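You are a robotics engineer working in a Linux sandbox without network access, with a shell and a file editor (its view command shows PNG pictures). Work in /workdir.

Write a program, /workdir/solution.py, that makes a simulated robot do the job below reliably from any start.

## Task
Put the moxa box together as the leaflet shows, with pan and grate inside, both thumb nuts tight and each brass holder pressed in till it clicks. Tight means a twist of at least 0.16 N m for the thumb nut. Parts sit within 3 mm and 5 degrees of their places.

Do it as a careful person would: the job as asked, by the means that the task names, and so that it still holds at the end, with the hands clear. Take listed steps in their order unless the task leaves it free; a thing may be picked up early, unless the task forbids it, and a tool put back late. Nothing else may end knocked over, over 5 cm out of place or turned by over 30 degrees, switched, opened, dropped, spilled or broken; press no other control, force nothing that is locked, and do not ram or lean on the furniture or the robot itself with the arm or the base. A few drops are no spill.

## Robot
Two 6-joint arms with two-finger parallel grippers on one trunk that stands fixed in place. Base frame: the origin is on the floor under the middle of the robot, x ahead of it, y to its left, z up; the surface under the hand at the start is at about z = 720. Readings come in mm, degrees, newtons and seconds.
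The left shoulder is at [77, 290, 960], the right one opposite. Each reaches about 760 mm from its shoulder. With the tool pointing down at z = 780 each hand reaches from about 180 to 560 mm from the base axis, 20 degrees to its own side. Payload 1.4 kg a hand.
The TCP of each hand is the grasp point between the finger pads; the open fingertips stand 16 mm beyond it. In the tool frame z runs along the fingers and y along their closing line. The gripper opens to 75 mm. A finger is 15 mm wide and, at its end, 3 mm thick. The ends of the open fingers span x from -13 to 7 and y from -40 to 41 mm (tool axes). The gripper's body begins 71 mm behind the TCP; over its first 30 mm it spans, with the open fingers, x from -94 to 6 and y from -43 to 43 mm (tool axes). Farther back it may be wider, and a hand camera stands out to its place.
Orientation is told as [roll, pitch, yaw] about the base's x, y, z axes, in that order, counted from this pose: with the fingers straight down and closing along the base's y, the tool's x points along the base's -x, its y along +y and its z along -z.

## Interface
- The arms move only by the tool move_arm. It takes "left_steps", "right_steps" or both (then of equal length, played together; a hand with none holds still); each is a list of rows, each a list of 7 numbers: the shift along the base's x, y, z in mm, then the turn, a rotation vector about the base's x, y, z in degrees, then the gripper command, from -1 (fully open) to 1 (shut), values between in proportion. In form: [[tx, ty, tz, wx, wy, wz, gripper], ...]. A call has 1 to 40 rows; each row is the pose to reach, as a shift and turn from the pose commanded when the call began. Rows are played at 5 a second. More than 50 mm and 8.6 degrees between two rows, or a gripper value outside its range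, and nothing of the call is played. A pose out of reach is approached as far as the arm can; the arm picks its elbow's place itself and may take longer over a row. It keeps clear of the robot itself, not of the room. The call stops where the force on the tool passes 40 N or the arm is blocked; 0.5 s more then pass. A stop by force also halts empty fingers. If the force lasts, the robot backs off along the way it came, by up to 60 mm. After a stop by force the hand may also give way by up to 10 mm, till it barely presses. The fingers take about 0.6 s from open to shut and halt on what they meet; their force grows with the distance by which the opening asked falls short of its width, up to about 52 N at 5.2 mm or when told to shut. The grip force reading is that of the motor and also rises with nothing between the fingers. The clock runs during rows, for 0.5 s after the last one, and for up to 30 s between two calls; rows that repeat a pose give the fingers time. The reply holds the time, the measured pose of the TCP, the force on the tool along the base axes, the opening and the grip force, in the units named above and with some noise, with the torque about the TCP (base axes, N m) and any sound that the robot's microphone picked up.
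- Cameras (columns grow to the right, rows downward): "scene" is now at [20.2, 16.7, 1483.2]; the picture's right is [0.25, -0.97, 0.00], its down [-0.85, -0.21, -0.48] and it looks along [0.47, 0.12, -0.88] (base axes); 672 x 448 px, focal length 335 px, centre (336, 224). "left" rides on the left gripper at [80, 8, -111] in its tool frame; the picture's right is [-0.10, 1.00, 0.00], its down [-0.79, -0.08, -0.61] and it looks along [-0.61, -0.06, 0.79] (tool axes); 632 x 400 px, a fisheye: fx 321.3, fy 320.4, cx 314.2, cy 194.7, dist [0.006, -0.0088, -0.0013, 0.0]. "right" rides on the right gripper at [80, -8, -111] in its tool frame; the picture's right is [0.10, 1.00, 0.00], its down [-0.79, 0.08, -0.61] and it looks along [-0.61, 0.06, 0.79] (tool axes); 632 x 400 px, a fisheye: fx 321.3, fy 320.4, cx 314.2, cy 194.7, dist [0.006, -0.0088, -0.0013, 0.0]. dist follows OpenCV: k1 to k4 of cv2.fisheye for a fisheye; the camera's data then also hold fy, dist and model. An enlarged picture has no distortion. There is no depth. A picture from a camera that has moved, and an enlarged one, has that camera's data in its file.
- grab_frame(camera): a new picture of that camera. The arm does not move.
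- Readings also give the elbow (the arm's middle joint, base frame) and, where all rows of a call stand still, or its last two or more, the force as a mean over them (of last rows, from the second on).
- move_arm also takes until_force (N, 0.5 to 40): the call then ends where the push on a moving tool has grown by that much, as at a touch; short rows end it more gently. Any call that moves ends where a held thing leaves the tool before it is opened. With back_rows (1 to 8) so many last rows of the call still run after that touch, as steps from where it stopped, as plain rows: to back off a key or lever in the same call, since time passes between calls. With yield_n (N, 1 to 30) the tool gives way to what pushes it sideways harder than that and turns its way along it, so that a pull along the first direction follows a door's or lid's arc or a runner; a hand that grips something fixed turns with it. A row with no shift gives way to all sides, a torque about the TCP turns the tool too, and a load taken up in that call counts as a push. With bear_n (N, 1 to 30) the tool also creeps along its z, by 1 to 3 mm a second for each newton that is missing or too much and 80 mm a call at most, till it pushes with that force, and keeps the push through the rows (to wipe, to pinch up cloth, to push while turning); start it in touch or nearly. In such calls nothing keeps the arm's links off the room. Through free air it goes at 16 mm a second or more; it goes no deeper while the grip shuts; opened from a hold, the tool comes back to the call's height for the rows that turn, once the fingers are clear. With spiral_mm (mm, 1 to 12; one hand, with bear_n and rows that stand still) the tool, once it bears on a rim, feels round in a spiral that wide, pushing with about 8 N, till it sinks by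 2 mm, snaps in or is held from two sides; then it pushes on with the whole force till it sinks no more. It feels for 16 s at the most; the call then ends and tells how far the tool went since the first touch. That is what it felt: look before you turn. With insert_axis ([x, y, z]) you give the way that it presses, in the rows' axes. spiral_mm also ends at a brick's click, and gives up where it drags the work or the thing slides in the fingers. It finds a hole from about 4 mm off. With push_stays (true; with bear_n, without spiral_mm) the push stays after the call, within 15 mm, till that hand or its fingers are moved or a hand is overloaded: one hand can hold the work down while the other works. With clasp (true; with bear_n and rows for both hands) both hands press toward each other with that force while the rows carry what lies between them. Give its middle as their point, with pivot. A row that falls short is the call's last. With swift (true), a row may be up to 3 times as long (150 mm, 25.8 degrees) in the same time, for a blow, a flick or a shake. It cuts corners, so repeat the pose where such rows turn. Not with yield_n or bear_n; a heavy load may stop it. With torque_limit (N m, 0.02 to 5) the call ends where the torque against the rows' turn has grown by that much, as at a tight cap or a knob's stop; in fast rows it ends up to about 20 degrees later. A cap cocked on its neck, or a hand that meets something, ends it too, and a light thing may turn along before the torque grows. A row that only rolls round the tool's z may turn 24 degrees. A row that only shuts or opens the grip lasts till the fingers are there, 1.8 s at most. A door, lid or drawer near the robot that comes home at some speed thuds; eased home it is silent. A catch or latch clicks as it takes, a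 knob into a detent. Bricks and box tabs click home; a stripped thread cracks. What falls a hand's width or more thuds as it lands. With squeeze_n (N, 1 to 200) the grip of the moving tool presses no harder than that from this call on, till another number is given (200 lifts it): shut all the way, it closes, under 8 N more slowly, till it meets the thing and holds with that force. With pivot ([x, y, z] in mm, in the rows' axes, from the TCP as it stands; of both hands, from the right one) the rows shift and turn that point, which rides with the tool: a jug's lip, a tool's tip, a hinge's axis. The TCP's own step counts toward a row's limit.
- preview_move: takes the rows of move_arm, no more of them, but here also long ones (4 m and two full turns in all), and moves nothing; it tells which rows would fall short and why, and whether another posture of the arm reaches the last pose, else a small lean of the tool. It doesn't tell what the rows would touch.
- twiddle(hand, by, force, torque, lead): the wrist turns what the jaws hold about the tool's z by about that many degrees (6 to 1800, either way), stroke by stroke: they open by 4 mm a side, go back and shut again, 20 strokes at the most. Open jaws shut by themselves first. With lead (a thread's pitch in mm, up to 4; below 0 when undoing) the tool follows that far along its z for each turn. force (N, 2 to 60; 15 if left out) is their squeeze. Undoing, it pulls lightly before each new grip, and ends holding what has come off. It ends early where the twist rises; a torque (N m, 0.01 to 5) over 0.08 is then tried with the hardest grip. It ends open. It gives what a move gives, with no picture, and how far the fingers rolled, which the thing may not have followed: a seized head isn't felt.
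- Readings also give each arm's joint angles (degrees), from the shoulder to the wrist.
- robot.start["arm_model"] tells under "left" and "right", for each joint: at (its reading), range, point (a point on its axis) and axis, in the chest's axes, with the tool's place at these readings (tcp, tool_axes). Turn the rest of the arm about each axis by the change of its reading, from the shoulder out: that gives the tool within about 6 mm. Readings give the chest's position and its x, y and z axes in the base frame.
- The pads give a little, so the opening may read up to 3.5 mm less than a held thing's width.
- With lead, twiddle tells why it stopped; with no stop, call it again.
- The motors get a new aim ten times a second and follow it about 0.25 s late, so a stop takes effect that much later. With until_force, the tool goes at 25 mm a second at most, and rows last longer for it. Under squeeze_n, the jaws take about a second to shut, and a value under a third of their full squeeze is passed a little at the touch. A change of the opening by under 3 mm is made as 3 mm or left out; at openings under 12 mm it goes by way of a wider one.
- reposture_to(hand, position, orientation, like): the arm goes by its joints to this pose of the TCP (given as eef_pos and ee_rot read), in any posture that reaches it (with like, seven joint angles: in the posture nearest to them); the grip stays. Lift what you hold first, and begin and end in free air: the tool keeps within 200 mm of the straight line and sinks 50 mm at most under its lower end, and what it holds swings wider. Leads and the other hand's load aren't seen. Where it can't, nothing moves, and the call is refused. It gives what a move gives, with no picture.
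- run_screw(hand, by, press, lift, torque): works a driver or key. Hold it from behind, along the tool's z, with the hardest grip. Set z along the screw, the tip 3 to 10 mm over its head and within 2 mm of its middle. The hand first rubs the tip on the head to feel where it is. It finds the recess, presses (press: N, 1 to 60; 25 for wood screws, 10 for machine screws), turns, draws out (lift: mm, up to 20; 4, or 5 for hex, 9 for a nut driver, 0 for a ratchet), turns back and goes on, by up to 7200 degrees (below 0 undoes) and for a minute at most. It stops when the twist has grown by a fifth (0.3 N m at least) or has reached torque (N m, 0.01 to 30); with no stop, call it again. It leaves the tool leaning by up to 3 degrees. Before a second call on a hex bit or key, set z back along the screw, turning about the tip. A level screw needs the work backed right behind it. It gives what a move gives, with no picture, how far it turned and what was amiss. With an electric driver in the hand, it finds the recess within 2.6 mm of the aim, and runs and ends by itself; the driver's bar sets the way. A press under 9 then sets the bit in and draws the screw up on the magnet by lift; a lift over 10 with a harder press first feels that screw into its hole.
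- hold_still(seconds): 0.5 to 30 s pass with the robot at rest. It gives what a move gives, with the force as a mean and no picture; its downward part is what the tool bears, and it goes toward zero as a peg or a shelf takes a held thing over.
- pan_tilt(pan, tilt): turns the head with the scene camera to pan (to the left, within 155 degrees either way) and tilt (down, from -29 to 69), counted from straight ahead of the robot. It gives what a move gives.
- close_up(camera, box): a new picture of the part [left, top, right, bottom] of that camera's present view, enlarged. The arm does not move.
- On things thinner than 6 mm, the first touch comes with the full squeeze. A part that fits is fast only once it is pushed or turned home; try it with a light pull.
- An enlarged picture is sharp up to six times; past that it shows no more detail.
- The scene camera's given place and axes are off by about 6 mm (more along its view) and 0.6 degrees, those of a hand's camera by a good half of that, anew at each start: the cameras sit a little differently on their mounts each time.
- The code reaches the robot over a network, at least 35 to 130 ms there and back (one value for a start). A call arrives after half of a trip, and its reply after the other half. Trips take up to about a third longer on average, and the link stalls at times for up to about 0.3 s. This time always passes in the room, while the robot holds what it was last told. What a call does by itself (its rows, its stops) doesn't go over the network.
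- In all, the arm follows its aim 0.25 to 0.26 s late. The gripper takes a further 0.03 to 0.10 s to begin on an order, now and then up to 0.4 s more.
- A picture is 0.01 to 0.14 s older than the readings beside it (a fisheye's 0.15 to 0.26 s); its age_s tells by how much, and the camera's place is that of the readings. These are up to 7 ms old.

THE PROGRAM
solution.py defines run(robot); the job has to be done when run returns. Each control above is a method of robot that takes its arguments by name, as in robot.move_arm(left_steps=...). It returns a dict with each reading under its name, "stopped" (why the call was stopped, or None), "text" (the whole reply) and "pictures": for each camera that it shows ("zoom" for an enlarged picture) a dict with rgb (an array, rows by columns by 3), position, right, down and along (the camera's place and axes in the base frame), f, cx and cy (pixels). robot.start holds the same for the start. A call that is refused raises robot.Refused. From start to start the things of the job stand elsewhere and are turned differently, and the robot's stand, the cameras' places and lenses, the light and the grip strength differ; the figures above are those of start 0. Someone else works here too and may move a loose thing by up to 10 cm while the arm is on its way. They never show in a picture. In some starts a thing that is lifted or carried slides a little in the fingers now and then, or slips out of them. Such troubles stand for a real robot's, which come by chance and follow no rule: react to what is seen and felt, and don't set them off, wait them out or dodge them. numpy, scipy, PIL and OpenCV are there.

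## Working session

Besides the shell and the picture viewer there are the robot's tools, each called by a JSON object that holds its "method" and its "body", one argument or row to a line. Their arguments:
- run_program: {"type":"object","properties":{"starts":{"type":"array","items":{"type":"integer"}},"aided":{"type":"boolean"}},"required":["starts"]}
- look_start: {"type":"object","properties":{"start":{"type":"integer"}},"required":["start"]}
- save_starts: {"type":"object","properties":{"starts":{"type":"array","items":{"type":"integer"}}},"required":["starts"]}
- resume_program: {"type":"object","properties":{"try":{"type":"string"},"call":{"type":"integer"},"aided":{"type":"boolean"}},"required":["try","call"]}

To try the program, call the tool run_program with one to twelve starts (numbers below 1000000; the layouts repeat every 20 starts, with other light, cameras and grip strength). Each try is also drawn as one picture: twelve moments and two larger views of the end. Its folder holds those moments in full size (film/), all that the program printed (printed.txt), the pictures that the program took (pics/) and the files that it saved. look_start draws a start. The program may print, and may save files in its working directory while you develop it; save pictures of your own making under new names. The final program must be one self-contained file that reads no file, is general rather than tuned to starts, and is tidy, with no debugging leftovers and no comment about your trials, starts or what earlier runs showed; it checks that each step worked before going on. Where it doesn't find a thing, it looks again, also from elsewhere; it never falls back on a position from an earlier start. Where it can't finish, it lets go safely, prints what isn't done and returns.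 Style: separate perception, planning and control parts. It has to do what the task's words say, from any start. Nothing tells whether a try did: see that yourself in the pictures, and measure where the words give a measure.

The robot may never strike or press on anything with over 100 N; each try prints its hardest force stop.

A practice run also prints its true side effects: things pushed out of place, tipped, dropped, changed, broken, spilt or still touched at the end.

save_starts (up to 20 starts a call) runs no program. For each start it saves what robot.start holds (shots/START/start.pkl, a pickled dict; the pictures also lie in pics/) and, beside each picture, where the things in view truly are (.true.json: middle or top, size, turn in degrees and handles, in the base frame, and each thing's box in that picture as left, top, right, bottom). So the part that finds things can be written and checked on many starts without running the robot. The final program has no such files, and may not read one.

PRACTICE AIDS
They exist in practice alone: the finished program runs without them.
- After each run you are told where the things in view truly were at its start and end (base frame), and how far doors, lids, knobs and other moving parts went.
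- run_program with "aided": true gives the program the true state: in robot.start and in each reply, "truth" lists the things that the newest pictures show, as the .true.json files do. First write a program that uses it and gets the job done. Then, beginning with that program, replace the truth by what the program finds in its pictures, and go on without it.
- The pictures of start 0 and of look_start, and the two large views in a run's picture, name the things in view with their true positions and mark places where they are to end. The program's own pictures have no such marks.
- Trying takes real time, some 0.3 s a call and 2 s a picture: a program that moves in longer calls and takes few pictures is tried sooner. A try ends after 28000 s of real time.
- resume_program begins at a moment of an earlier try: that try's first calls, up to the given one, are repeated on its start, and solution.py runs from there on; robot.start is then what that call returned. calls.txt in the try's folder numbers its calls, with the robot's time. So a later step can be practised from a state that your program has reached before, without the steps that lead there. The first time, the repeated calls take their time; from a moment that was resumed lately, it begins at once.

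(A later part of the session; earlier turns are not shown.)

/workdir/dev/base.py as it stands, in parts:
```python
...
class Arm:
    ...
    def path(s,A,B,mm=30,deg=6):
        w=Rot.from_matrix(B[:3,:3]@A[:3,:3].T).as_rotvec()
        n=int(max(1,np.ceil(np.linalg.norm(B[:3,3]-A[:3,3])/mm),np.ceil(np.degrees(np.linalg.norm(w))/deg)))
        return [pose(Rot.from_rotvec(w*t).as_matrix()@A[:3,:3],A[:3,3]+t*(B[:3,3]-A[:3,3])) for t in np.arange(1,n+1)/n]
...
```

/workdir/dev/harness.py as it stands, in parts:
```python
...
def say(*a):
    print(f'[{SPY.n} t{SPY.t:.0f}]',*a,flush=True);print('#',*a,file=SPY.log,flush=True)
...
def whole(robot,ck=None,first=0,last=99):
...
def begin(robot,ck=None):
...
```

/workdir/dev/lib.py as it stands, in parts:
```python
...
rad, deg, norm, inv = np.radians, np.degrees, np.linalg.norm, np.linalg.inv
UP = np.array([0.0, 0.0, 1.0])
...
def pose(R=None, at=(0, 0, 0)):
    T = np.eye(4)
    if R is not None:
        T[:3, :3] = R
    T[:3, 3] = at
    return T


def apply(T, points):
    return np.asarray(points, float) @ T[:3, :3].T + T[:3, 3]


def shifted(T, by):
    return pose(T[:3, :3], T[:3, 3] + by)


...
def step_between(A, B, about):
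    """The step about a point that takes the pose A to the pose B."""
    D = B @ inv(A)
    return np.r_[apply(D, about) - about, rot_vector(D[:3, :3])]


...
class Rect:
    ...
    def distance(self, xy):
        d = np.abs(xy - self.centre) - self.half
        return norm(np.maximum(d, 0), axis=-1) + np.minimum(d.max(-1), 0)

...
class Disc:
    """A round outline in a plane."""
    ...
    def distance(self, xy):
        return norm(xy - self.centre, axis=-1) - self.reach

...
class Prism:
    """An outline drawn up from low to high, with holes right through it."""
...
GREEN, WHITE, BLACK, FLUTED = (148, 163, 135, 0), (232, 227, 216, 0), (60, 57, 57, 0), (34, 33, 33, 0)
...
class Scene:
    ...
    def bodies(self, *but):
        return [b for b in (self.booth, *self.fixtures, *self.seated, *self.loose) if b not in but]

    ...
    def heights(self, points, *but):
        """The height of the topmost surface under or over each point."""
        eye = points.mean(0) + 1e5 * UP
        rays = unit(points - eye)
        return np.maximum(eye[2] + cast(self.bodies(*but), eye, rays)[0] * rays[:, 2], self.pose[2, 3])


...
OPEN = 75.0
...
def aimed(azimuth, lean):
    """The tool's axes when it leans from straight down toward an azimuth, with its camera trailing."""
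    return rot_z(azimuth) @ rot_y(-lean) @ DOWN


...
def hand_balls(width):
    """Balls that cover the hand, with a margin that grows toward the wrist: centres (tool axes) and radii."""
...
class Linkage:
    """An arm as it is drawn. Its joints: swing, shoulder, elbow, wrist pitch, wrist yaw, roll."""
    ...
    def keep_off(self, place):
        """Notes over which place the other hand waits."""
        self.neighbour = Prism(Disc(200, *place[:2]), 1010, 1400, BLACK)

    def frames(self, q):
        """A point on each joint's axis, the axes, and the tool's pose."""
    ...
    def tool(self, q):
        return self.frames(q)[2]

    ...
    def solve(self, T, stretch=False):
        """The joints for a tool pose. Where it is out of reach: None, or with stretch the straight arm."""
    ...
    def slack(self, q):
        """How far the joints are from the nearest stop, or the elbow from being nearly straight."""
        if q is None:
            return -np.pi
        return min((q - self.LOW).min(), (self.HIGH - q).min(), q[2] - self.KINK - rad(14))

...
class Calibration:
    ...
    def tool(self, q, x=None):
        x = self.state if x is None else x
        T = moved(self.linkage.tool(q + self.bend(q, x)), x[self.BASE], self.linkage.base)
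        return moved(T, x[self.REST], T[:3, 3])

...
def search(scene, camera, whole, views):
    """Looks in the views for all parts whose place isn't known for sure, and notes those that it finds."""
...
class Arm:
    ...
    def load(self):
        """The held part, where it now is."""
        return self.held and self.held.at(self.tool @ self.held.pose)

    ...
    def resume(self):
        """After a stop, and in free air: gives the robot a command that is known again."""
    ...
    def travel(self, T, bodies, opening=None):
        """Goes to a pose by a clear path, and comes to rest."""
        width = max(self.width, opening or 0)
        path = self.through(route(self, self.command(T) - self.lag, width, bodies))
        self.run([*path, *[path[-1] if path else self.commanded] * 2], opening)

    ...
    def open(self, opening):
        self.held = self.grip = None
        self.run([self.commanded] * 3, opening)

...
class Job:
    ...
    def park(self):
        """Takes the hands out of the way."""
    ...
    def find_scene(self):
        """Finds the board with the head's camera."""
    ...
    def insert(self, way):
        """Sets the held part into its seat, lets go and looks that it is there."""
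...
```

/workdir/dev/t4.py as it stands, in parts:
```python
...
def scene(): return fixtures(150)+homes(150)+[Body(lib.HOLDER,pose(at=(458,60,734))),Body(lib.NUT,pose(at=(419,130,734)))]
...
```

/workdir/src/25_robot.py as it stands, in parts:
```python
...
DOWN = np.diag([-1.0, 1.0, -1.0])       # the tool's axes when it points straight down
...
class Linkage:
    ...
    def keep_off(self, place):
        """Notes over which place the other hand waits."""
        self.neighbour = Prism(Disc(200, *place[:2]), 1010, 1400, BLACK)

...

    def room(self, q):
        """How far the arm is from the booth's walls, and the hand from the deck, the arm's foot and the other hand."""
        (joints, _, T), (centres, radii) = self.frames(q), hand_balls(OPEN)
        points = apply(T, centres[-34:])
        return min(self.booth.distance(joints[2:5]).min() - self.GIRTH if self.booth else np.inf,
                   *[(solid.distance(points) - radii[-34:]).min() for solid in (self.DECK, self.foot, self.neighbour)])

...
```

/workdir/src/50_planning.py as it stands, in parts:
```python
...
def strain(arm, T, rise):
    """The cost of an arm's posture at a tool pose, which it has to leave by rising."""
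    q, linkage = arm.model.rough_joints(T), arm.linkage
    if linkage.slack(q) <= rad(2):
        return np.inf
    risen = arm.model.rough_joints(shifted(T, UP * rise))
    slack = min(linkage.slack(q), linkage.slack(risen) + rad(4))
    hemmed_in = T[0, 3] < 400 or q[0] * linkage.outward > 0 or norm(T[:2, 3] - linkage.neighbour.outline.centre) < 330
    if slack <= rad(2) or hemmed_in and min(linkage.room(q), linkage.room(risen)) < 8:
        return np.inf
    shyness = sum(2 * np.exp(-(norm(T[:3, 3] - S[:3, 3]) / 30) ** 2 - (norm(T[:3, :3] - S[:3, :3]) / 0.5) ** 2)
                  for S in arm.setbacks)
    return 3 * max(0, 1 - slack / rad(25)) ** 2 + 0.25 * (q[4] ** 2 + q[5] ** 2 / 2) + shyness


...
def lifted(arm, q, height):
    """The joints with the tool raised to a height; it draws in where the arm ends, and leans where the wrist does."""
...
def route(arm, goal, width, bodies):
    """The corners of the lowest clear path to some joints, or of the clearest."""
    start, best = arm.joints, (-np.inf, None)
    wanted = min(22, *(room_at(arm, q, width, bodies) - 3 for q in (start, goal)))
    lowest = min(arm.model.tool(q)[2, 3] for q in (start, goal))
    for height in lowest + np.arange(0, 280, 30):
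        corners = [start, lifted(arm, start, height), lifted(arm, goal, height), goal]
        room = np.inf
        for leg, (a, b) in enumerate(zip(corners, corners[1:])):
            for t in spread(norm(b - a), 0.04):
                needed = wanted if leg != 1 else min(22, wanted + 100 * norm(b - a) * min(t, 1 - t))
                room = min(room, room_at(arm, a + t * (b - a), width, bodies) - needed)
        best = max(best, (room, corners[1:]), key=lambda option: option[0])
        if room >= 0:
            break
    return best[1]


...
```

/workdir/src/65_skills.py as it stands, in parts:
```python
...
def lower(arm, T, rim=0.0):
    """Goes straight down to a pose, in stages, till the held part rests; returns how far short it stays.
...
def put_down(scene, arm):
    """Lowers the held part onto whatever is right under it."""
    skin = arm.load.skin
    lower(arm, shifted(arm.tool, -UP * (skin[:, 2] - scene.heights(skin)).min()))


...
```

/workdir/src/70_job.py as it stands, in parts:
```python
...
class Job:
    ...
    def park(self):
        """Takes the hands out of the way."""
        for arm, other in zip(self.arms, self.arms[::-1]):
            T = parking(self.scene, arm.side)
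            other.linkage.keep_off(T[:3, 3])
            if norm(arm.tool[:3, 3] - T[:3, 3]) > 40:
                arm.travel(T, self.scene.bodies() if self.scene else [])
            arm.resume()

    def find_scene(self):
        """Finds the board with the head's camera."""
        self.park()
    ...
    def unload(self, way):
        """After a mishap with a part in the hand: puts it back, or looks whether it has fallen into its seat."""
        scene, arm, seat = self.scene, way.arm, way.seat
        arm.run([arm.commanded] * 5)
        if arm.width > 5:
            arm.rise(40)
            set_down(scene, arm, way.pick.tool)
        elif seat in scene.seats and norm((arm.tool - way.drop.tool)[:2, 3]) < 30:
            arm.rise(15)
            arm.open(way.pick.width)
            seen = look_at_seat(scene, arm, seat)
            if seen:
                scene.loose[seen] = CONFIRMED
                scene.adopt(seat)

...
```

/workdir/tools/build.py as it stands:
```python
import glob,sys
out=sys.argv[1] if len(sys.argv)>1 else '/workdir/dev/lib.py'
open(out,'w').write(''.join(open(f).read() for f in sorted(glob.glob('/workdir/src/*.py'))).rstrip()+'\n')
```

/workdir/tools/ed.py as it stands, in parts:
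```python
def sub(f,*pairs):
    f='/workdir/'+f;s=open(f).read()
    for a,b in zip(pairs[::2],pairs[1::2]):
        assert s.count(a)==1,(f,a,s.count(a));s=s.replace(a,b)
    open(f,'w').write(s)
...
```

```bash
cd /workdir; cat > solution.py <<'E'
import sys; sys.path.insert(0,'/workdir/dev'); import harness as H
from harness import *
import re
def run(robot):
    job,_=H.begin(robot)
    job.find_scene()
    rng=np.random.default_rng(1);out=[]
    for arm,other in (job.arms,job.arms[::-1]):
      o=other.tool[:3,3];s=arm.linkage.outward
      for at,az,ln in (((330,o[1]+s*330,900),-s*40,35),((420,o[1]+s*200,900),-s*50,45),((280,o[1]+s*280,870),-s*70,35)):
        T=pose(aimed(rad(az),rad(ln)),at)
        try: arm.travel(T,job.scene.bodies())
        except Mishap as m: say(m);continue
        A=arm.linkage.tool(arm.commanded);n=0
        for k in range(3000):
            B=pose(aimed(rad(-s*rng.uniform(-20,140)),rad(rng.uniform(-30,60))),o+[rng.uniform(-20,140),s*rng.uniform(-40,160),rng.uniform(-230,-90)])
            q=arm.linkage.solve(B)
            if arm.linkage.slack(q)<rad(2): continue
            st=step_between(A,B,A[:3,3])
            r=robot.preview_move(**{arm.side+'_steps':[[*map(float,np.r_[st[:3],deg(st[3:]),0])]]})
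            out.append((arm.side,A,B,other.joints,r['text']));n+=1
            if n>=70: break
      job.park()
    pickle.dump(out,open('prev.pkl','wb'))
    print('-'*1400)
E
```

```text
(no output)
```

{"method": "run_program", "body": {
  "starts": [302],
  "aided": true
}}

```text
start 302: the program ran to its end; ended at 60 s after 231 calls; force stops 0; side effects: none; picture: runs/047_start302/film.png
truly, at the start (base frame, mm): ash pan middle [388.0, 390.0, 743.0], turned -90.0 degrees; ember grate middle [393.0, 550.0, 743.0], turned -90.0 degrees; moxa box lid middle [543.0, 450.0, 752.0], turned -90.0 degrees; moxa stick middle [478.0, -5.0, 779.0], turned -90.0 degrees; moxa stick middle [478.0, -68.0, 779.0], turned -90.0 degrees; moxa stick middle [478.0, -131.0, 779.0], turned -90.0 degrees; moxa stick middle [478.0, -194.0, 779.0], turned -90.0 degrees; thumb nut middle [365.0, 227.0, 743.0], turned 37.0 degrees; thumb nut middle [314.0, 210.0, 734.0], turned 30.0 degrees; brass holder middle [333.0, 46.0, 750.0], turned 117.0 degrees; brass holder middle [473.0, 39.0, 750.0], turned -29.0 degrees; brass holder middle [308.0, 128.0, 736.0], turned 8.0 degrees; brass holder middle [301.0, -229.0, 736.0], turned -21.0 degrees; moxa box work board middle [488.0, 200.0, 736.0], turned -90.0 degrees; moxa box middle [568.0, 200.0, 775.0], turned -90.0 degrees
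truly, at the end (base frame, mm): ash pan middle [388.0, 390.0, 743.0], turned -90.0 degrees; ember grate middle [393.0, 550.0, 743.0], turned -90.0 degrees; moxa box lid middle [543.0, 450.0, 752.0], turned -90.0 degrees; moxa stick middle [478.0, -5.0, 779.0], turned -90.0 degrees; moxa stick middle [478.0, -68.0, 779.0], turned -90.0 degrees; moxa stick middle [478.0, -131.0, 779.0], turned -90.0 degrees; moxa stick middle [478.0, -194.0, 779.0], turned -90.0 degrees; thumb nut middle [365.0, 227.0, 743.0], turned 37.0 degrees; thumb nut middle [314.0, 210.0, 734.0], turned 30.0 degrees; brass holder middle [333.0, 46.0, 750.0], turned 117.0 degrees; brass holder middle [473.0, 39.0, 750.0], turned -29.0 degrees; brass holder middle [308.0, 128.0, 736.0], turned 8.0 degrees; brass holder middle [301.0, -229.0, 736.0], turned -21.0 degrees
[14 t51] a pose is out of the right arm's reach
--------------------------------------------------------------------------------------------------------------------------------------------------------------------------------------------------------------------------------------------------------------------------------------------------------------------------------------------------------------------------------------------------------------------------------------------------------------------------------------------------------------------------------------------------------------------------------------------------------------------------------------------------------------------------------------------------------------------------------------------------------------------------------------------------------------------------------------------------------------------------------------------------------------------------------------------------------------------------------------------------------------------------------------------------------------------------------------------------------------------------------------------------------------------------------------------------------------------------------------------------------------------------------------------------------------------------------------------------------------------------------------------------------------------------------------------------------
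```

```bash
cd /workdir; python3 - <<'E'
import pickle,collections,re
d=pickle.load(open('runs/047_start302/prev.pkl','rb'))
print(len(d),collections.Counter(x[0] for x in d))
for x in d[:4]: print(x[-1][:500]);print()
print(collections.Counter(re.sub(r'[-\d.]+','#',x[-1])[:200] for x in d))
E
```

```text
215 Counter({'left': 210, 'right': 5})
left hand would fall short: row 1 (row 1: the arm would meet the robot's body; short by 31.0 mm and 4.0 degrees; no clear posture reaches the last pose from here; it does with the tool turned by [-4.0, 7.0, -12.0] degrees about the base axes)

every row is in reach

every row is in reach

every row is in reach

Counter({'every row is in reach': 159, 'left hand would fall short: row # (row #: the arm would meet the other arm; short by # mm and # degrees; no clear posture reaches the last pose from here; it does with the tool turned by [#, #, #] deg': 41, "left hand would fall short: row # (row #: the arm would meet the robot's body; short by # mm and # degrees; no clear posture reaches the last pose from here; it does with the tool turned by [#, #, #] ": 10, "left hand would fall short: row # (row #: the arm would meet the robot's body; short by # mm and # degrees; no clear posture reaches the last pose from here)": 2, 'left hand would fall short: row # (row #: the arm would meet the other arm; short by # mm and # degrees; another posture of the arm reaches the last pose)': 2, "right hand would fall short: row # (row #: the arm would meet the robot's body; short by # mm and # degrees; no clear posture reaches the last pose from here; it does with the tool turned by [#, #, #]": 1})
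```

```bash
cd /workdir/dev; cat > y1.py <<'E'
import pickle,re
from util import *
d=pickle.load(open('../runs/047_start302/prev.pkl','rb'))
L,R=Linkage('left'),Linkage('right')
rows=[]
def seg(a,b): return a+np.linspace(0,1,15)[:,None]*(b-a)
for side,A,B,qo,txt in d:
    if side!='left': continue
    q=L.solve(B);pts,_,T=L.frames(q);po,_,To=R.frames(qo)
    L.keep_off(To[:3,3])
    c,r=hand_balls(OPEN);P=apply(T,c[-34:]);r=r[-34:]
    nb=(L.neighbour.distance(P)-r).min()
    deck=(L.DECK.distance(P)-r).min()
    arm=np.vstack([seg(pts[2],pts[3]),seg(pts[3],pts[4]),seg(pts[4],T[:3,3])])
    oth=np.vstack([seg(po[2],po[3]),seg(po[3],po[4]),seg(po[4],To[:3,3])])
    D=norm(arm[:,None]-oth[None],axis=2);i,j=np.unravel_index(D.argmin(),D.shape)
    m=re.search(r'short by ([\d.]+)',txt)
    rows.append((D.min(),i,j,nb,L.neighbour.distance(arm).min(),deck,'other' if 'other arm' in txt else 'body' if 'body' in txt else '',m and m.group(1),T[:3,3].round()))
print(To[:3,3])
rows.sort(key=lambda r:r[0])
for r in rows:
    if r[6] or r[0]<135: print(*[round(x) if isinstance(x,float) else x for x in r])
E
python3 y1.py
```

```text
[ 231.7 -315.1 1029.1]
34 36 44 -89 -41 69 other 67.0 [ 239. -345.  934.]
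62 36 44 -69 -16 36 other 66.0 [ 269. -316.  915.]
70 34 44 -55 -10 11 other 94.0 [ 241. -345.  887.]
72 35 44 -52 -9 75 other 49.0 [ 224. -332.  898.]
75 36 44 -55 -4 20 other 52.0 [ 250. -322.  907.]
78 31 44 -36 -5 6 other 84.0 [ 243. -334.  854.]
79 33 44 -58 -17 46 other 61.0 [ 279. -285.  881.]
81 34 44 -50 -4 48 other 48.0 [ 264. -338.  886.]
87 31 44 -39 -2 3 other 59.0 [ 317. -282.  871.]
88 37 44 -57 -6 73 other 21.0 [ 294. -289.  922.]
88 37 44 -56 -7 96 other 16.0 [ 310. -322.  930.]
90 33 44 -57 -10 62 other 47.0 [ 338. -278.  919.]
93 33 44 -53 -7 57 other 43.0 [ 324. -247.  917.]
93 35 44 -38 6 86 other 27.0 [ 261. -331.  889.]
94 29 44 -49 -4 24 other 66.0 [ 245. -253.  844.]
95 40 44 -58 5 62  None [ 239. -266.  933.]
96 37 44 -50 7 37  None [ 214. -295.  904.]
96 38 44 -49 2 58  None [ 231. -258.  923.]
98 34 44 -51 -3 74 other 41.0 [ 317. -273.  910.]
98 31 44 -47 -1 20 other 55.0 [ 233. -258.  849.]
99 27 44 1 9 -26 body 90.0 [ 294. -294.  824.]
99 31 44 -12 19 -12 other 50.0 [ 273. -325.  844.]
101 38 44 -55 2 69  None [ 273. -254.  929.]
103 29 44 -31 5 40 other 41.0 [ 218. -259.  825.]
104 36 44 -51 2 86 other 28.0 [ 293. -236.  932.]
104 29 44 -16 12 18 other 43.0 [ 246. -295.  821.]
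106 33 44 -32 12 7 other 33.0 [ 262. -283.  867.]
108 36 44 -42 7 87 other 13.0 [ 334. -262.  933.]
113 29 44 -6 29 27 other 26.0 [ 310. -302.  833.]
114 36 44 -47 13 80  None [ 324. -263.  924.]
116 29 44 -29 15 52 other 20.0 [ 229. -247.  831.]
116 29 44 -12 20 -14 other 29.0 [ 302. -247.  819.]
117 37 44 -34 20 44  None [ 245. -243.  908.]
119 35 44 -26 24 13  None [ 234. -270.  874.]
121 36 44 -39 19 53 other 47.0 [ 262. -206.  917.]
122 25 44 -2 22 10 other 17.0 [ 343. -206.  834.]
123 34 44 -19 30 78  None [ 227. -280.  863.]
123 33 44 -27 22 26 other 15.0 [ 264. -230.  869.]
124 29 44 -22 23 57 other 20.0 [ 213. -226.  842.]
125 29 44 -20 26 50  None [ 336. -268.  840.]
125 29 44 -5 32 68  None [ 354. -296.  826.]
126 31 43 -20 26 54 other 23.0 [ 343. -190.  930.]
126 31 44 -23 25 44 other 5.0 [ 346. -244.  878.]
127 29 44 -19 27 28 other 16.0 [ 313. -180.  887.]
127 31 44 -22 26 48 other 14.0 [ 308. -225.  860.]
128 37 44 -23 34 33  None [ 226. -253.  891.]
128 35 44 -30 27 102 other 16.0 [ 291. -217.  908.]
128 29 44 -20 27 29 other 7.0 [ 350. -180.  865.]
129 40 44 -35 31 79  None [ 280. -229.  933.]
129 37 44 -27 33 86  None [ 319. -278.  905.]
131 42 44 -16 41 64  None [ 251. -230.  927.]
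132 29 44 7 45 23 other 13.0 [ 241. -301.  812.]
132 38 44 -41 33 52  None [ 252. -219.  916.]
133 35 44 -21 33 21 body 5.0 [ 237. -208.  891.]
133 22 44 -3 32 37  None [ 245. -174.  801.]
133 29 44 -8 38 64  None [ 352. -284.  849.]
134 29 44 -15 33 80  None [ 264. -197.  842.]
135 28 44 -11 35 43 other 10.0 [ 216. -182.  848.]
137 29 44 -10 35 19 other 4.0 [ 289. -198.  849.]
138 33 44 -17 37 46 other 7.0 [ 249. -212.  868.]
141 23 44 6 39 -38 body 78.0 [ 262. -205.  817.]
141 33 44 -5 41 71 other 10.0 [ 308. -193.  895.]
141 36 44 -12 41 106 other 16.0 [ 241. -176.  924.]
143 19 44 21 42 -59 body 125.0 [ 236. -253.  819.]
147 35 44 -11 47 110 other 27.0 [ 224. -172.  911.]
147 31 44 6 51 -27 body 55.0 [ 243. -244.  829.]
162 29 44 15 61 -7 body 6.0 [ 254. -183.  817.]
163 33 44 20 68 -31 body 31.0 [ 251. -237.  835.]
164 32 44 18 65 -28 body 59.0 [ 237. -204.  843.]
182 38 44 6 88 -5 body 10.0 [ 254. -185.  884.]
183 24 44 41 82 -45 body 78.0 [ 245. -171.  821.]
189 19 44 57 87 -71 body 103.0 [ 223. -204.  811.]
232 39 44 62 142 -26 body 31.0 [ 235. -165.  843.]
```

```bash
cd /workdir; python3 - <<'E'
import sys; sys.path.insert(0,'tools')
from ed import sub
sub('src/25_robot.py','Prism(Disc(200, *place[:2]), 1010, 1400, BLACK)','Prism(Disc(200, *place[:2]), 1000, 1400, BLACK)',
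'''    def room(self, q):''','''    def room(self, q, lift=0.0):''',
'''        points = apply(T, centres[-34:])
''','''        points = apply(T, centres[-34:]) + UP * lift
''')
sub('src/50_planning.py','''    return 3 * max(0, 1 - slack / rad(25)) ** 2 + 0.25 * (q[4] ** 2 + q[5] ** 2 / 2) + shyness
''','''    cramped = hemmed_in and linkage.room(q, 100) < 8        # under the other hand, with little room to rise
    return 3 * max(0, 1 - slack / rad(25)) ** 2 + 0.25 * (q[4] ** 2 + q[5] ** 2 / 2) + shyness + 3 * cramped
''',
'''    for height in lowest + np.arange(0, 280, 30):
        corners = [start, lifted(arm, start, height), lifted(arm, goal, height), goal]
        room = np.inf
''','''    corners = [start, start, goal, goal]
    for height in lowest + np.arange(0, 280, 30):
        for k, higher in ((1, lifted(arm, start, height)), (2, lifted(arm, goal, height))):
            if arm.linkage.room(higher) > min(8, arm.linkage.room(corners[k]) - 1):
                corners[k] = higher
        room = np.inf
''')
sub('src/70_job.py','''        arm.run([arm.commanded] * 5)
        if arm.width > 5:
''','''        arm.run([arm.commanded] * 5)
        arm.resume()
        if arm.width > 5:
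''')
sub('src/65_skills.py','''    skin = arm.load.skin
    lower(arm, shifted(arm.tool, -UP * (skin[:, 2] - scene.heights(skin)).min()))
''','''    arm.resume()
    skin = arm.load.skin
    lower(arm, shifted(arm.tool, -UP * (skin[:, 2] - scene.heights(skin)).min()))
''')
E
python3 tools/build.py; cat tools/ed.py; cat dev/u14.py; cd dev; python3 - <<'E'
from util import *
L=Linkage('left');L.keep_off((230,-300))
for p,e in (([295.8,-224.0,838.4],[-2.4,-34.2,-70.8]),([296.4,-223.4,802.8],[-2.3,-34.4,-70.7])):
    R=Rotation.from_euler('xyz',e,degrees=True).as_matrix()@DOWN;q=L.solve(pose(R,p));print(L.room(q),L.room(q,10))
E
grep -h "meet the other" ../runs/046_start302/calls.log | cut -c1-90
```

```text
def sub(f,*pairs):
    f='/workdir/'+f;s=open(f).read()
    for a,b in zip(pairs[::2],pairs[1::2]):
        assert s.count(a)==1,(f,a,s.count(a));s=s.replace(a,b)
    open(f,'w').write(s)
def cut(f,start,end,new):
    f='/workdir/'+f;s=open(f).read();assert s.count(start)==1,(start,s.count(start));a=s.index(start);b=s.index(end,a+1) if end else len(s)
    open(f,'w').write(s[:a]+new+s[b:])
from fake import *
class PArm:
    def __init__(s,side): s.side=side;s.linkage=Linkage(side);s.model=Calibration(s.linkage,np.eye(4));s.held=None;s.setbacks=[]
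ARMS=[PArm('left'),PArm('right')]
def KEEP(y0):
    sc=Scene(pose(at=(488,y0,720)))
    for a,o in zip(ARMS,ARMS[::-1]): o.linkage.keep_off(parking(sc,a.side)[:3,3]);o.linkage.booth=sc.booth
SH={'pan':PAN,'grate':GRATE,'lid':LID,'nut':NUT,'holder':HOLDER,'stick':STICK}
def truth_scene(n,rng):
    th={}
    for c in ('scene','left','right'):
        for t in json.load(open(f'shots/{n}/pics/000_{c}.true.json'))['things']: th[(t['name'],*t['centre'])]=t
    th=list(th.values());y0=[t for t in th if 'board' in t['name']][0]['centre'][1];sc=Scene(pose(at=(488,y0,720)))
    KEEP(y0)
    for t in th:
        s=SH.get(t['name'].split()[-1])
        if not s: continue
        R=rot_z(rad(t['yaw']+90)) if s in PLATES else rot_z(np.pi if s is NUT else rng.uniform(0,6.28))@rot_y(rad(t['tilt']))
        b=Body(s,pose(R,np.array(t['centre'])-R@s.middle));sc.loose[b if s is STICK else rested(sc,b)]=1.
    return sc
def show(w):
    f=lambda T:f"az{deg(heading(-T[:3,0]+T[:3,2]*T[2,0]*0)):.0f} ln{deg(angle_between(T[:3,2],-UP))*np.sign(-T[2,0]):.0f}"
    return f"{w.arm.side[0]} {w.part.shape.name[-6:]} {w.part.middle[:2].round()} t{deg(w.part.tilt):.0f} g{w.grip.cost:.1f} pick {f(w.pick.tool)} c{w.pick.cost:.1f}+{w.pick.crowding:.1f} -> {'seat' if w.seat else 'board'} {f(w.drop.tool)} c{w.drop.cost:.1f}+{w.drop.crowding:.1f} bend{deg(w.arm.model.rough_joints(w.drop.tool)[2]-Linkage.KINK):.0f}"
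if __name__=='__main__':
  arms=ARMS
  for n in sys.argv[1:]:
    sc=truth_scene(n,np.random.default_rng(int(n)));print('start',n,sc.pose[1,3],len(sc.loose))
    for seat in sc.seats:
        for k in range(5):
            t=time.time();w=next_transfer(sc,arms,seat)
            if not w: print('  NONE',seat.shape.name);break
            print(f'  {time.time()-t:.1f}s',show(w));sc.loose.pop(w.part)
            if w.seat is seat: break
            b=w.part.at(w.drop.tool@w.grip.hold)
            if not w.seat and b.shape.round:
                R=rot_z(heading(b.axis))@rot_y(0 if b.tilt<.6 else rad(81) if b.tilt<2.2 else np.pi);b=rested(sc,b.at(pose(R,b.middle-R@b.shape.middle)))
            sc.loose[b]=1.
        seat.part=sc.goal(seat)
-8.669830052188082 -12.049967530200135
9.51043431558692 4.375640367970007
558 t1113.2 left 21 {} [295.8, -224.0, 838.4] [-2.4, -34.2, -70.8] F [-0.2, 0.2, -1.5] M [
560 t1116.2 left 10 {} [297.2, -223.4, 839.2] [-2.3, -34.2, -70.7] F [0.8, -0.9, -1.2] M [
564 t1122.1 left 11 {} [300.9, -230.0, 842.7] [-2.2, -36.0, -70.7] F [0.1, -1.5, -0.1] M [
585 t1167.1 left 23 {} [299.5, -226.1, 847.4] [-2.8, -34.3, -79.5] F [-2.0, 3.1, -0.2] M [
587 t1170.0 left 10 {} [299.9, -226.4, 848.9] [-2.7, -34.4, -79.5] F [-0.4, 0.4, -0.2] M [
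591 t1175.6 left 11 {} [303.1, -230.0, 849.4] [-2.5, -35.4, -79.5] F [-0.2, 0.2, -1.0] M [
610 t1215.2 left 22 {} [303.0, -227.0, 863.2] [-2.5, -34.3, -95.9] F [-3.0, 4.4, -0.7] M [
612 t1218.0 left 10 {} [304.2, -227.3, 864.7] [-2.4, -34.5, -95.9] F [-0.2, 0.3, -1.3] M [
639 t1273.7 left 31 {} [303.9, -231.5, 852.2] [-2.7, -34.5, -86.5] F [0.4, -0.7, -0.3] M [
641 t1276.7 left 10 {} [304.2, -231.3, 853.1] [-2.7, -34.4, -86.4] F [-0.2, 0.7, -0.9] M [
645 t1282.4 left 11 {} [307.7, -237.3, 855.6] [-1.9, -35.9, -86.8] F [0.0, 1.0, 0.1] M [0.
665 t1321.9 left 22 {} [305.6, -230.6, 855.0] [-2.9, -34.1, -90.8] F [-0.5, 0.7, -0.7] M [
667 t1324.8 left 10 {} [305.7, -230.5, 854.6] [-2.9, -34.1, -90.8] F [-0.1, 0.3, -1.5] M [
671 t1330.2 left 11 {} [309.3, -237.9, 858.9] [-1.9, -35.8, -91.5] F [0.1, 1.7, 0.4] M [0.
```

```bash
cd /workdir; ls /tmp/*.txt 2>/dev/null; (python3 dev/u14.py $(seq 0 9) > /tmp/pa.txt & python3 dev/u14.py $(seq 10 19) > /tmp/pb.txt; wait); cat /tmp/pa.txt /tmp/pb.txt > /tmp/p12.txt; grep -c NONE /tmp/p12.txt; grep -E "start|board az|c[3-9]\.[0-9]\+.* ->" /tmp/p12.txt | cut -c1-140; cat > solution.py <<'E'
import sys; sys.path.insert(0,'/workdir/dev'); import harness as H
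def run(robot):
    H.whole(robot,'046_start302/ck_542_6.pkl',7,9); print('-'*1400)
E
```

```text
/tmp/a.txt
/tmp/b.txt
/tmp/base6.txt
/tmp/plan_after.txt
/tmp/plan_before.txt
0
start 0 150.0 13
  14.3s r holder [ 358. -338.] t180 g0.7 pick az67 ln-30 c0.1+0.4 -> board az60 ln42 c3.8+0.5 bend40
start 1 150.0 13
  23.5s r holder [ 575. -164.] t0 g0.0 pick az60 ln25 c0.1+0.3 -> board az30 ln25 c0.2+0.5 bend82
  19.0s r holder [ 343. -309.] t81 g0.9 pick az-33 ln31 c0.8+0.9 -> board az150 ln-32 c1.5+0.4 bend65
start 2 200.0 13
  31.8s r mb nut [314. 210.] t40 g0.7 pick az154 ln-20 c0.3+0.2 -> board az30 ln30 c0.2+0.4 bend91
start 3 150.0 13
start 4 50.0 13
  24.4s r holder [ 534. -243.] t0 g0.1 pick az-0 ln20 c0.0+0.3 -> board az30 ln20 c0.2+0.5 bend77
  11.7s l holder [ 261. -279.] t180 g0.3 pick az-75 ln50 c0.0+0.4 -> board az-90 ln-35 c3.8+0.5 bend90
start 5 150.0 13
start 6 150.0 13
start 7 150.0 13
start 8 150.0 13
start 10 150.0 13
  16.5s r holder [ 273. -140.] t180 g0.8 pick az94 ln-40 c0.1+0.4 -> board az60 ln45 c3.5+0.4 bend47
start 11 150.0 13
  19.9s l mb nut [305. 234.] t90 g0.7 pick az-0 ln-5 c0.0+0.2 -> board az-90 ln-14 c3.6+0.4 bend104
start 12 150.0 13
start 13 150.0 13
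start 14 200.0 13
start 15 150.0 13
  23.5s r holder [ 530. -215.] t0 g0.1 pick az-0 ln15 c0.0+0.3 -> board az30 ln15 c0.2+0.5 bend66
start 16 200.0 13
start 17 50.0 13
  38.3s l mb nut [314. 105.] t0 g0.7 pick az-0 ln15 c0.1+0.3 -> board az-30 ln15 c0.2+0.4 bend79
  18.2s l mb nut [301.  16.] t87 g0.7 pick az-0 ln-13 c0.1+0.2 -> board az-90 ln-19 c3.6+0.4 bend101
start 18 150.0 13
  10.0s l holder [ 265. -238.] t180 g0.3 pick az-67 ln50 c0.0+0.4 -> board az-90 ln-35 c3.8+0.5 bend92
  8.4s r holder [ 349. -337.] t180 g0.7 pick az58 ln-30 c0.1+0.4 -> board az60 ln42 c3.8+0.5 bend40
start 19 100.0 13Traceback (most recent call last):
  File "/workdir/dev/u14.py", line 27, in <module>
    sc=truth_scene(n,np.random.default_rng(int(n)));print('start',n,sc.pose[1,3],len(sc.loose))
  File "/workdir/dev/u14.py", line 13, in truth_scene
    th=list(th.values());y0=[t for t in th if 'board' in t['name']][0]['centre'][1];sc=Scene(pose(at=(488,y0,720)))
                            ~~~~~~~~~~~~~~~~~~~~~~~~~~~~~~~~~~~~~~~^^^
IndexError: list index out of range
```

{"method": "resume_program", "body": {
  "try": "046_start302",
  "call": 542,
  "aided": true
}}

```text
start 302: the program ran to its end; ended at 1304 s after 119 calls; force stops 0; side effects: none; picture: runs/048_start302/film.png
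truly, at the start (base frame, mm): ash pan middle [388.0, 390.0, 743.0], turned -90.0 degrees; ember grate middle [393.0, 550.0, 743.0], turned -90.0 degrees; moxa box lid middle [543.0, 450.0, 752.0], turned -90.0 degrees; moxa stick middle [478.0, -5.0, 779.0], turned -90.0 degrees; moxa stick middle [478.0, -68.0, 779.0], turned -90.0 degrees; moxa stick middle [478.0, -131.0, 779.0], turned -90.0 degrees; moxa stick middle [478.0, -194.0, 779.0], turned -90.0 degrees; thumb nut middle [365.0, 227.0, 743.0], turned 37.0 degrees; thumb nut middle [314.0, 210.0, 734.0], turned 30.0 degrees; brass holder middle [333.0, 46.0, 750.0], turned 117.0 degrees; brass holder middle [473.0, 39.0, 750.0], turned -29.0 degrees; brass holder middle [308.0, 128.0, 736.0], turned 8.0 degrees; brass holder middle [301.0, -229.0, 736.0], turned -21.0 degrees; moxa box work board middle [488.0, 200.0, 736.0], turned -90.0 degrees; moxa box middle [568.0, 200.0, 775.0], turned -90.0 degrees
truly, at the end (base frame, mm): moxa box lid middle [568.0, 202.0, 812.0], turned -90.0 degrees; moxa stick middle [478.0, -5.0, 779.0], turned -90.0 degrees; moxa stick middle [478.0, -68.0, 779.0], turned -90.0 degrees; moxa stick middle [478.0, -131.0, 779.0], turned -90.0 degrees; moxa stick middle [478.0, -194.0, 779.0], turned -90.0 degrees; thumb nut middle [567.0, 122.0, 813.0], turned 6.0 degrees; thumb nut middle [567.0, 280.0, 813.0], turned -79.0 degrees; brass holder middle [601.0, 161.0, 802.0], turned 142.0 degrees; brass holder middle [601.0, 241.0, 802.0], turned 38.0 degrees; brass holder middle [535.0, 162.0, 802.0], turned 43.0 degrees; brass holder middle [535.0, 242.0, 802.0], turned 67.0 degrees
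-0.1 -0. ] err[ 0.  -1.9 -0.7] tilt 0.9/1 yaw -55.8/43.0
[638 t1260] held brass holder OK m0.83 n117 moved [-0.3  0.2  0.5] [-0.2  0.1  0. ] err[-0.3 -1.7 -0.2] tilt 0.9/1 yaw -55.8/43.0
[641 t1271] settle [ 0.3 -0.5  0.6] [-0.   0.2 -0.1] lag [ 0.1  0.4  0.2 -0.2 -0.2 -0.2]
[644 t1275] lower short -0.2 [-1.2 -0. ]
[648 t1280] pose True rest [ 0.3 -1.3 -0.9] [-0.05 -0.19 -0.27]
[649 t1280] seated brass holder OK m0.72 n115 moved [ 0.7  0.6 -0.1] [-0.1 -0.4 -0. ] err[ 0.6 -1.6 -0.1] tilt 0.4/0 yaw -90.0/45.0
[649 t1280] PRESS ('left', -15, 20, np.float64(0.0))
[651 t1282] pose True rest [ 0.7 -1.2 -0.8] [-0.08 -0.28 -0.29]
[652 t1286] settle [-0.7  0.2 -1.7] [-0.3  0.5  0.2] lag [ 0.1  0.3  0.1 -0.2 -0.2 -0.1]
[654 t1289] lower short -1.9 [-2.8 -0.4]
[658 t1299] press True 0.0
[659 t1299] pose True rest [ 0.5 -1.3 -1. ] [-0.11 -0.23 -0.27]
[660 t1299] seated brass holder OK m0.87 n118 moved [ 0.4  0.7 -0.5] [-0.2 -0.4 -0. ] err[ 0.3 -1.5 -0.5] tilt 0.4/0 yaw -90.0/43.0
[661 t1304] FILLED brass holder
[661 t1304] CHECKPOINT 8
[661 t1304] RESULT [1, 1, 1, 1, 1, 1, 1, 1, 1, 0, 0, 0, 0]
-----------------------------------------------------------------------------------------------------------------------------------------------------------------------------------------------------------------------------------------------------------------------------------------------------------------------------------------------------------------------------------------------------------------------------------------------------------------------------------------------------------------------------------------------------------------------------------------------------------------------------------------------------------------------------------------------------------------------------------------------------------------------------------------------------------------------------------------------------------------------------------------------------------------------------------------------------------------------------------------------------------------------------------------------------------------------------------------------------------------------------------------------------------------------------------------------------------------------------------------------------------------------------------------------------------------------------------------------------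---------------------------------------------------------------------------------------------------
```

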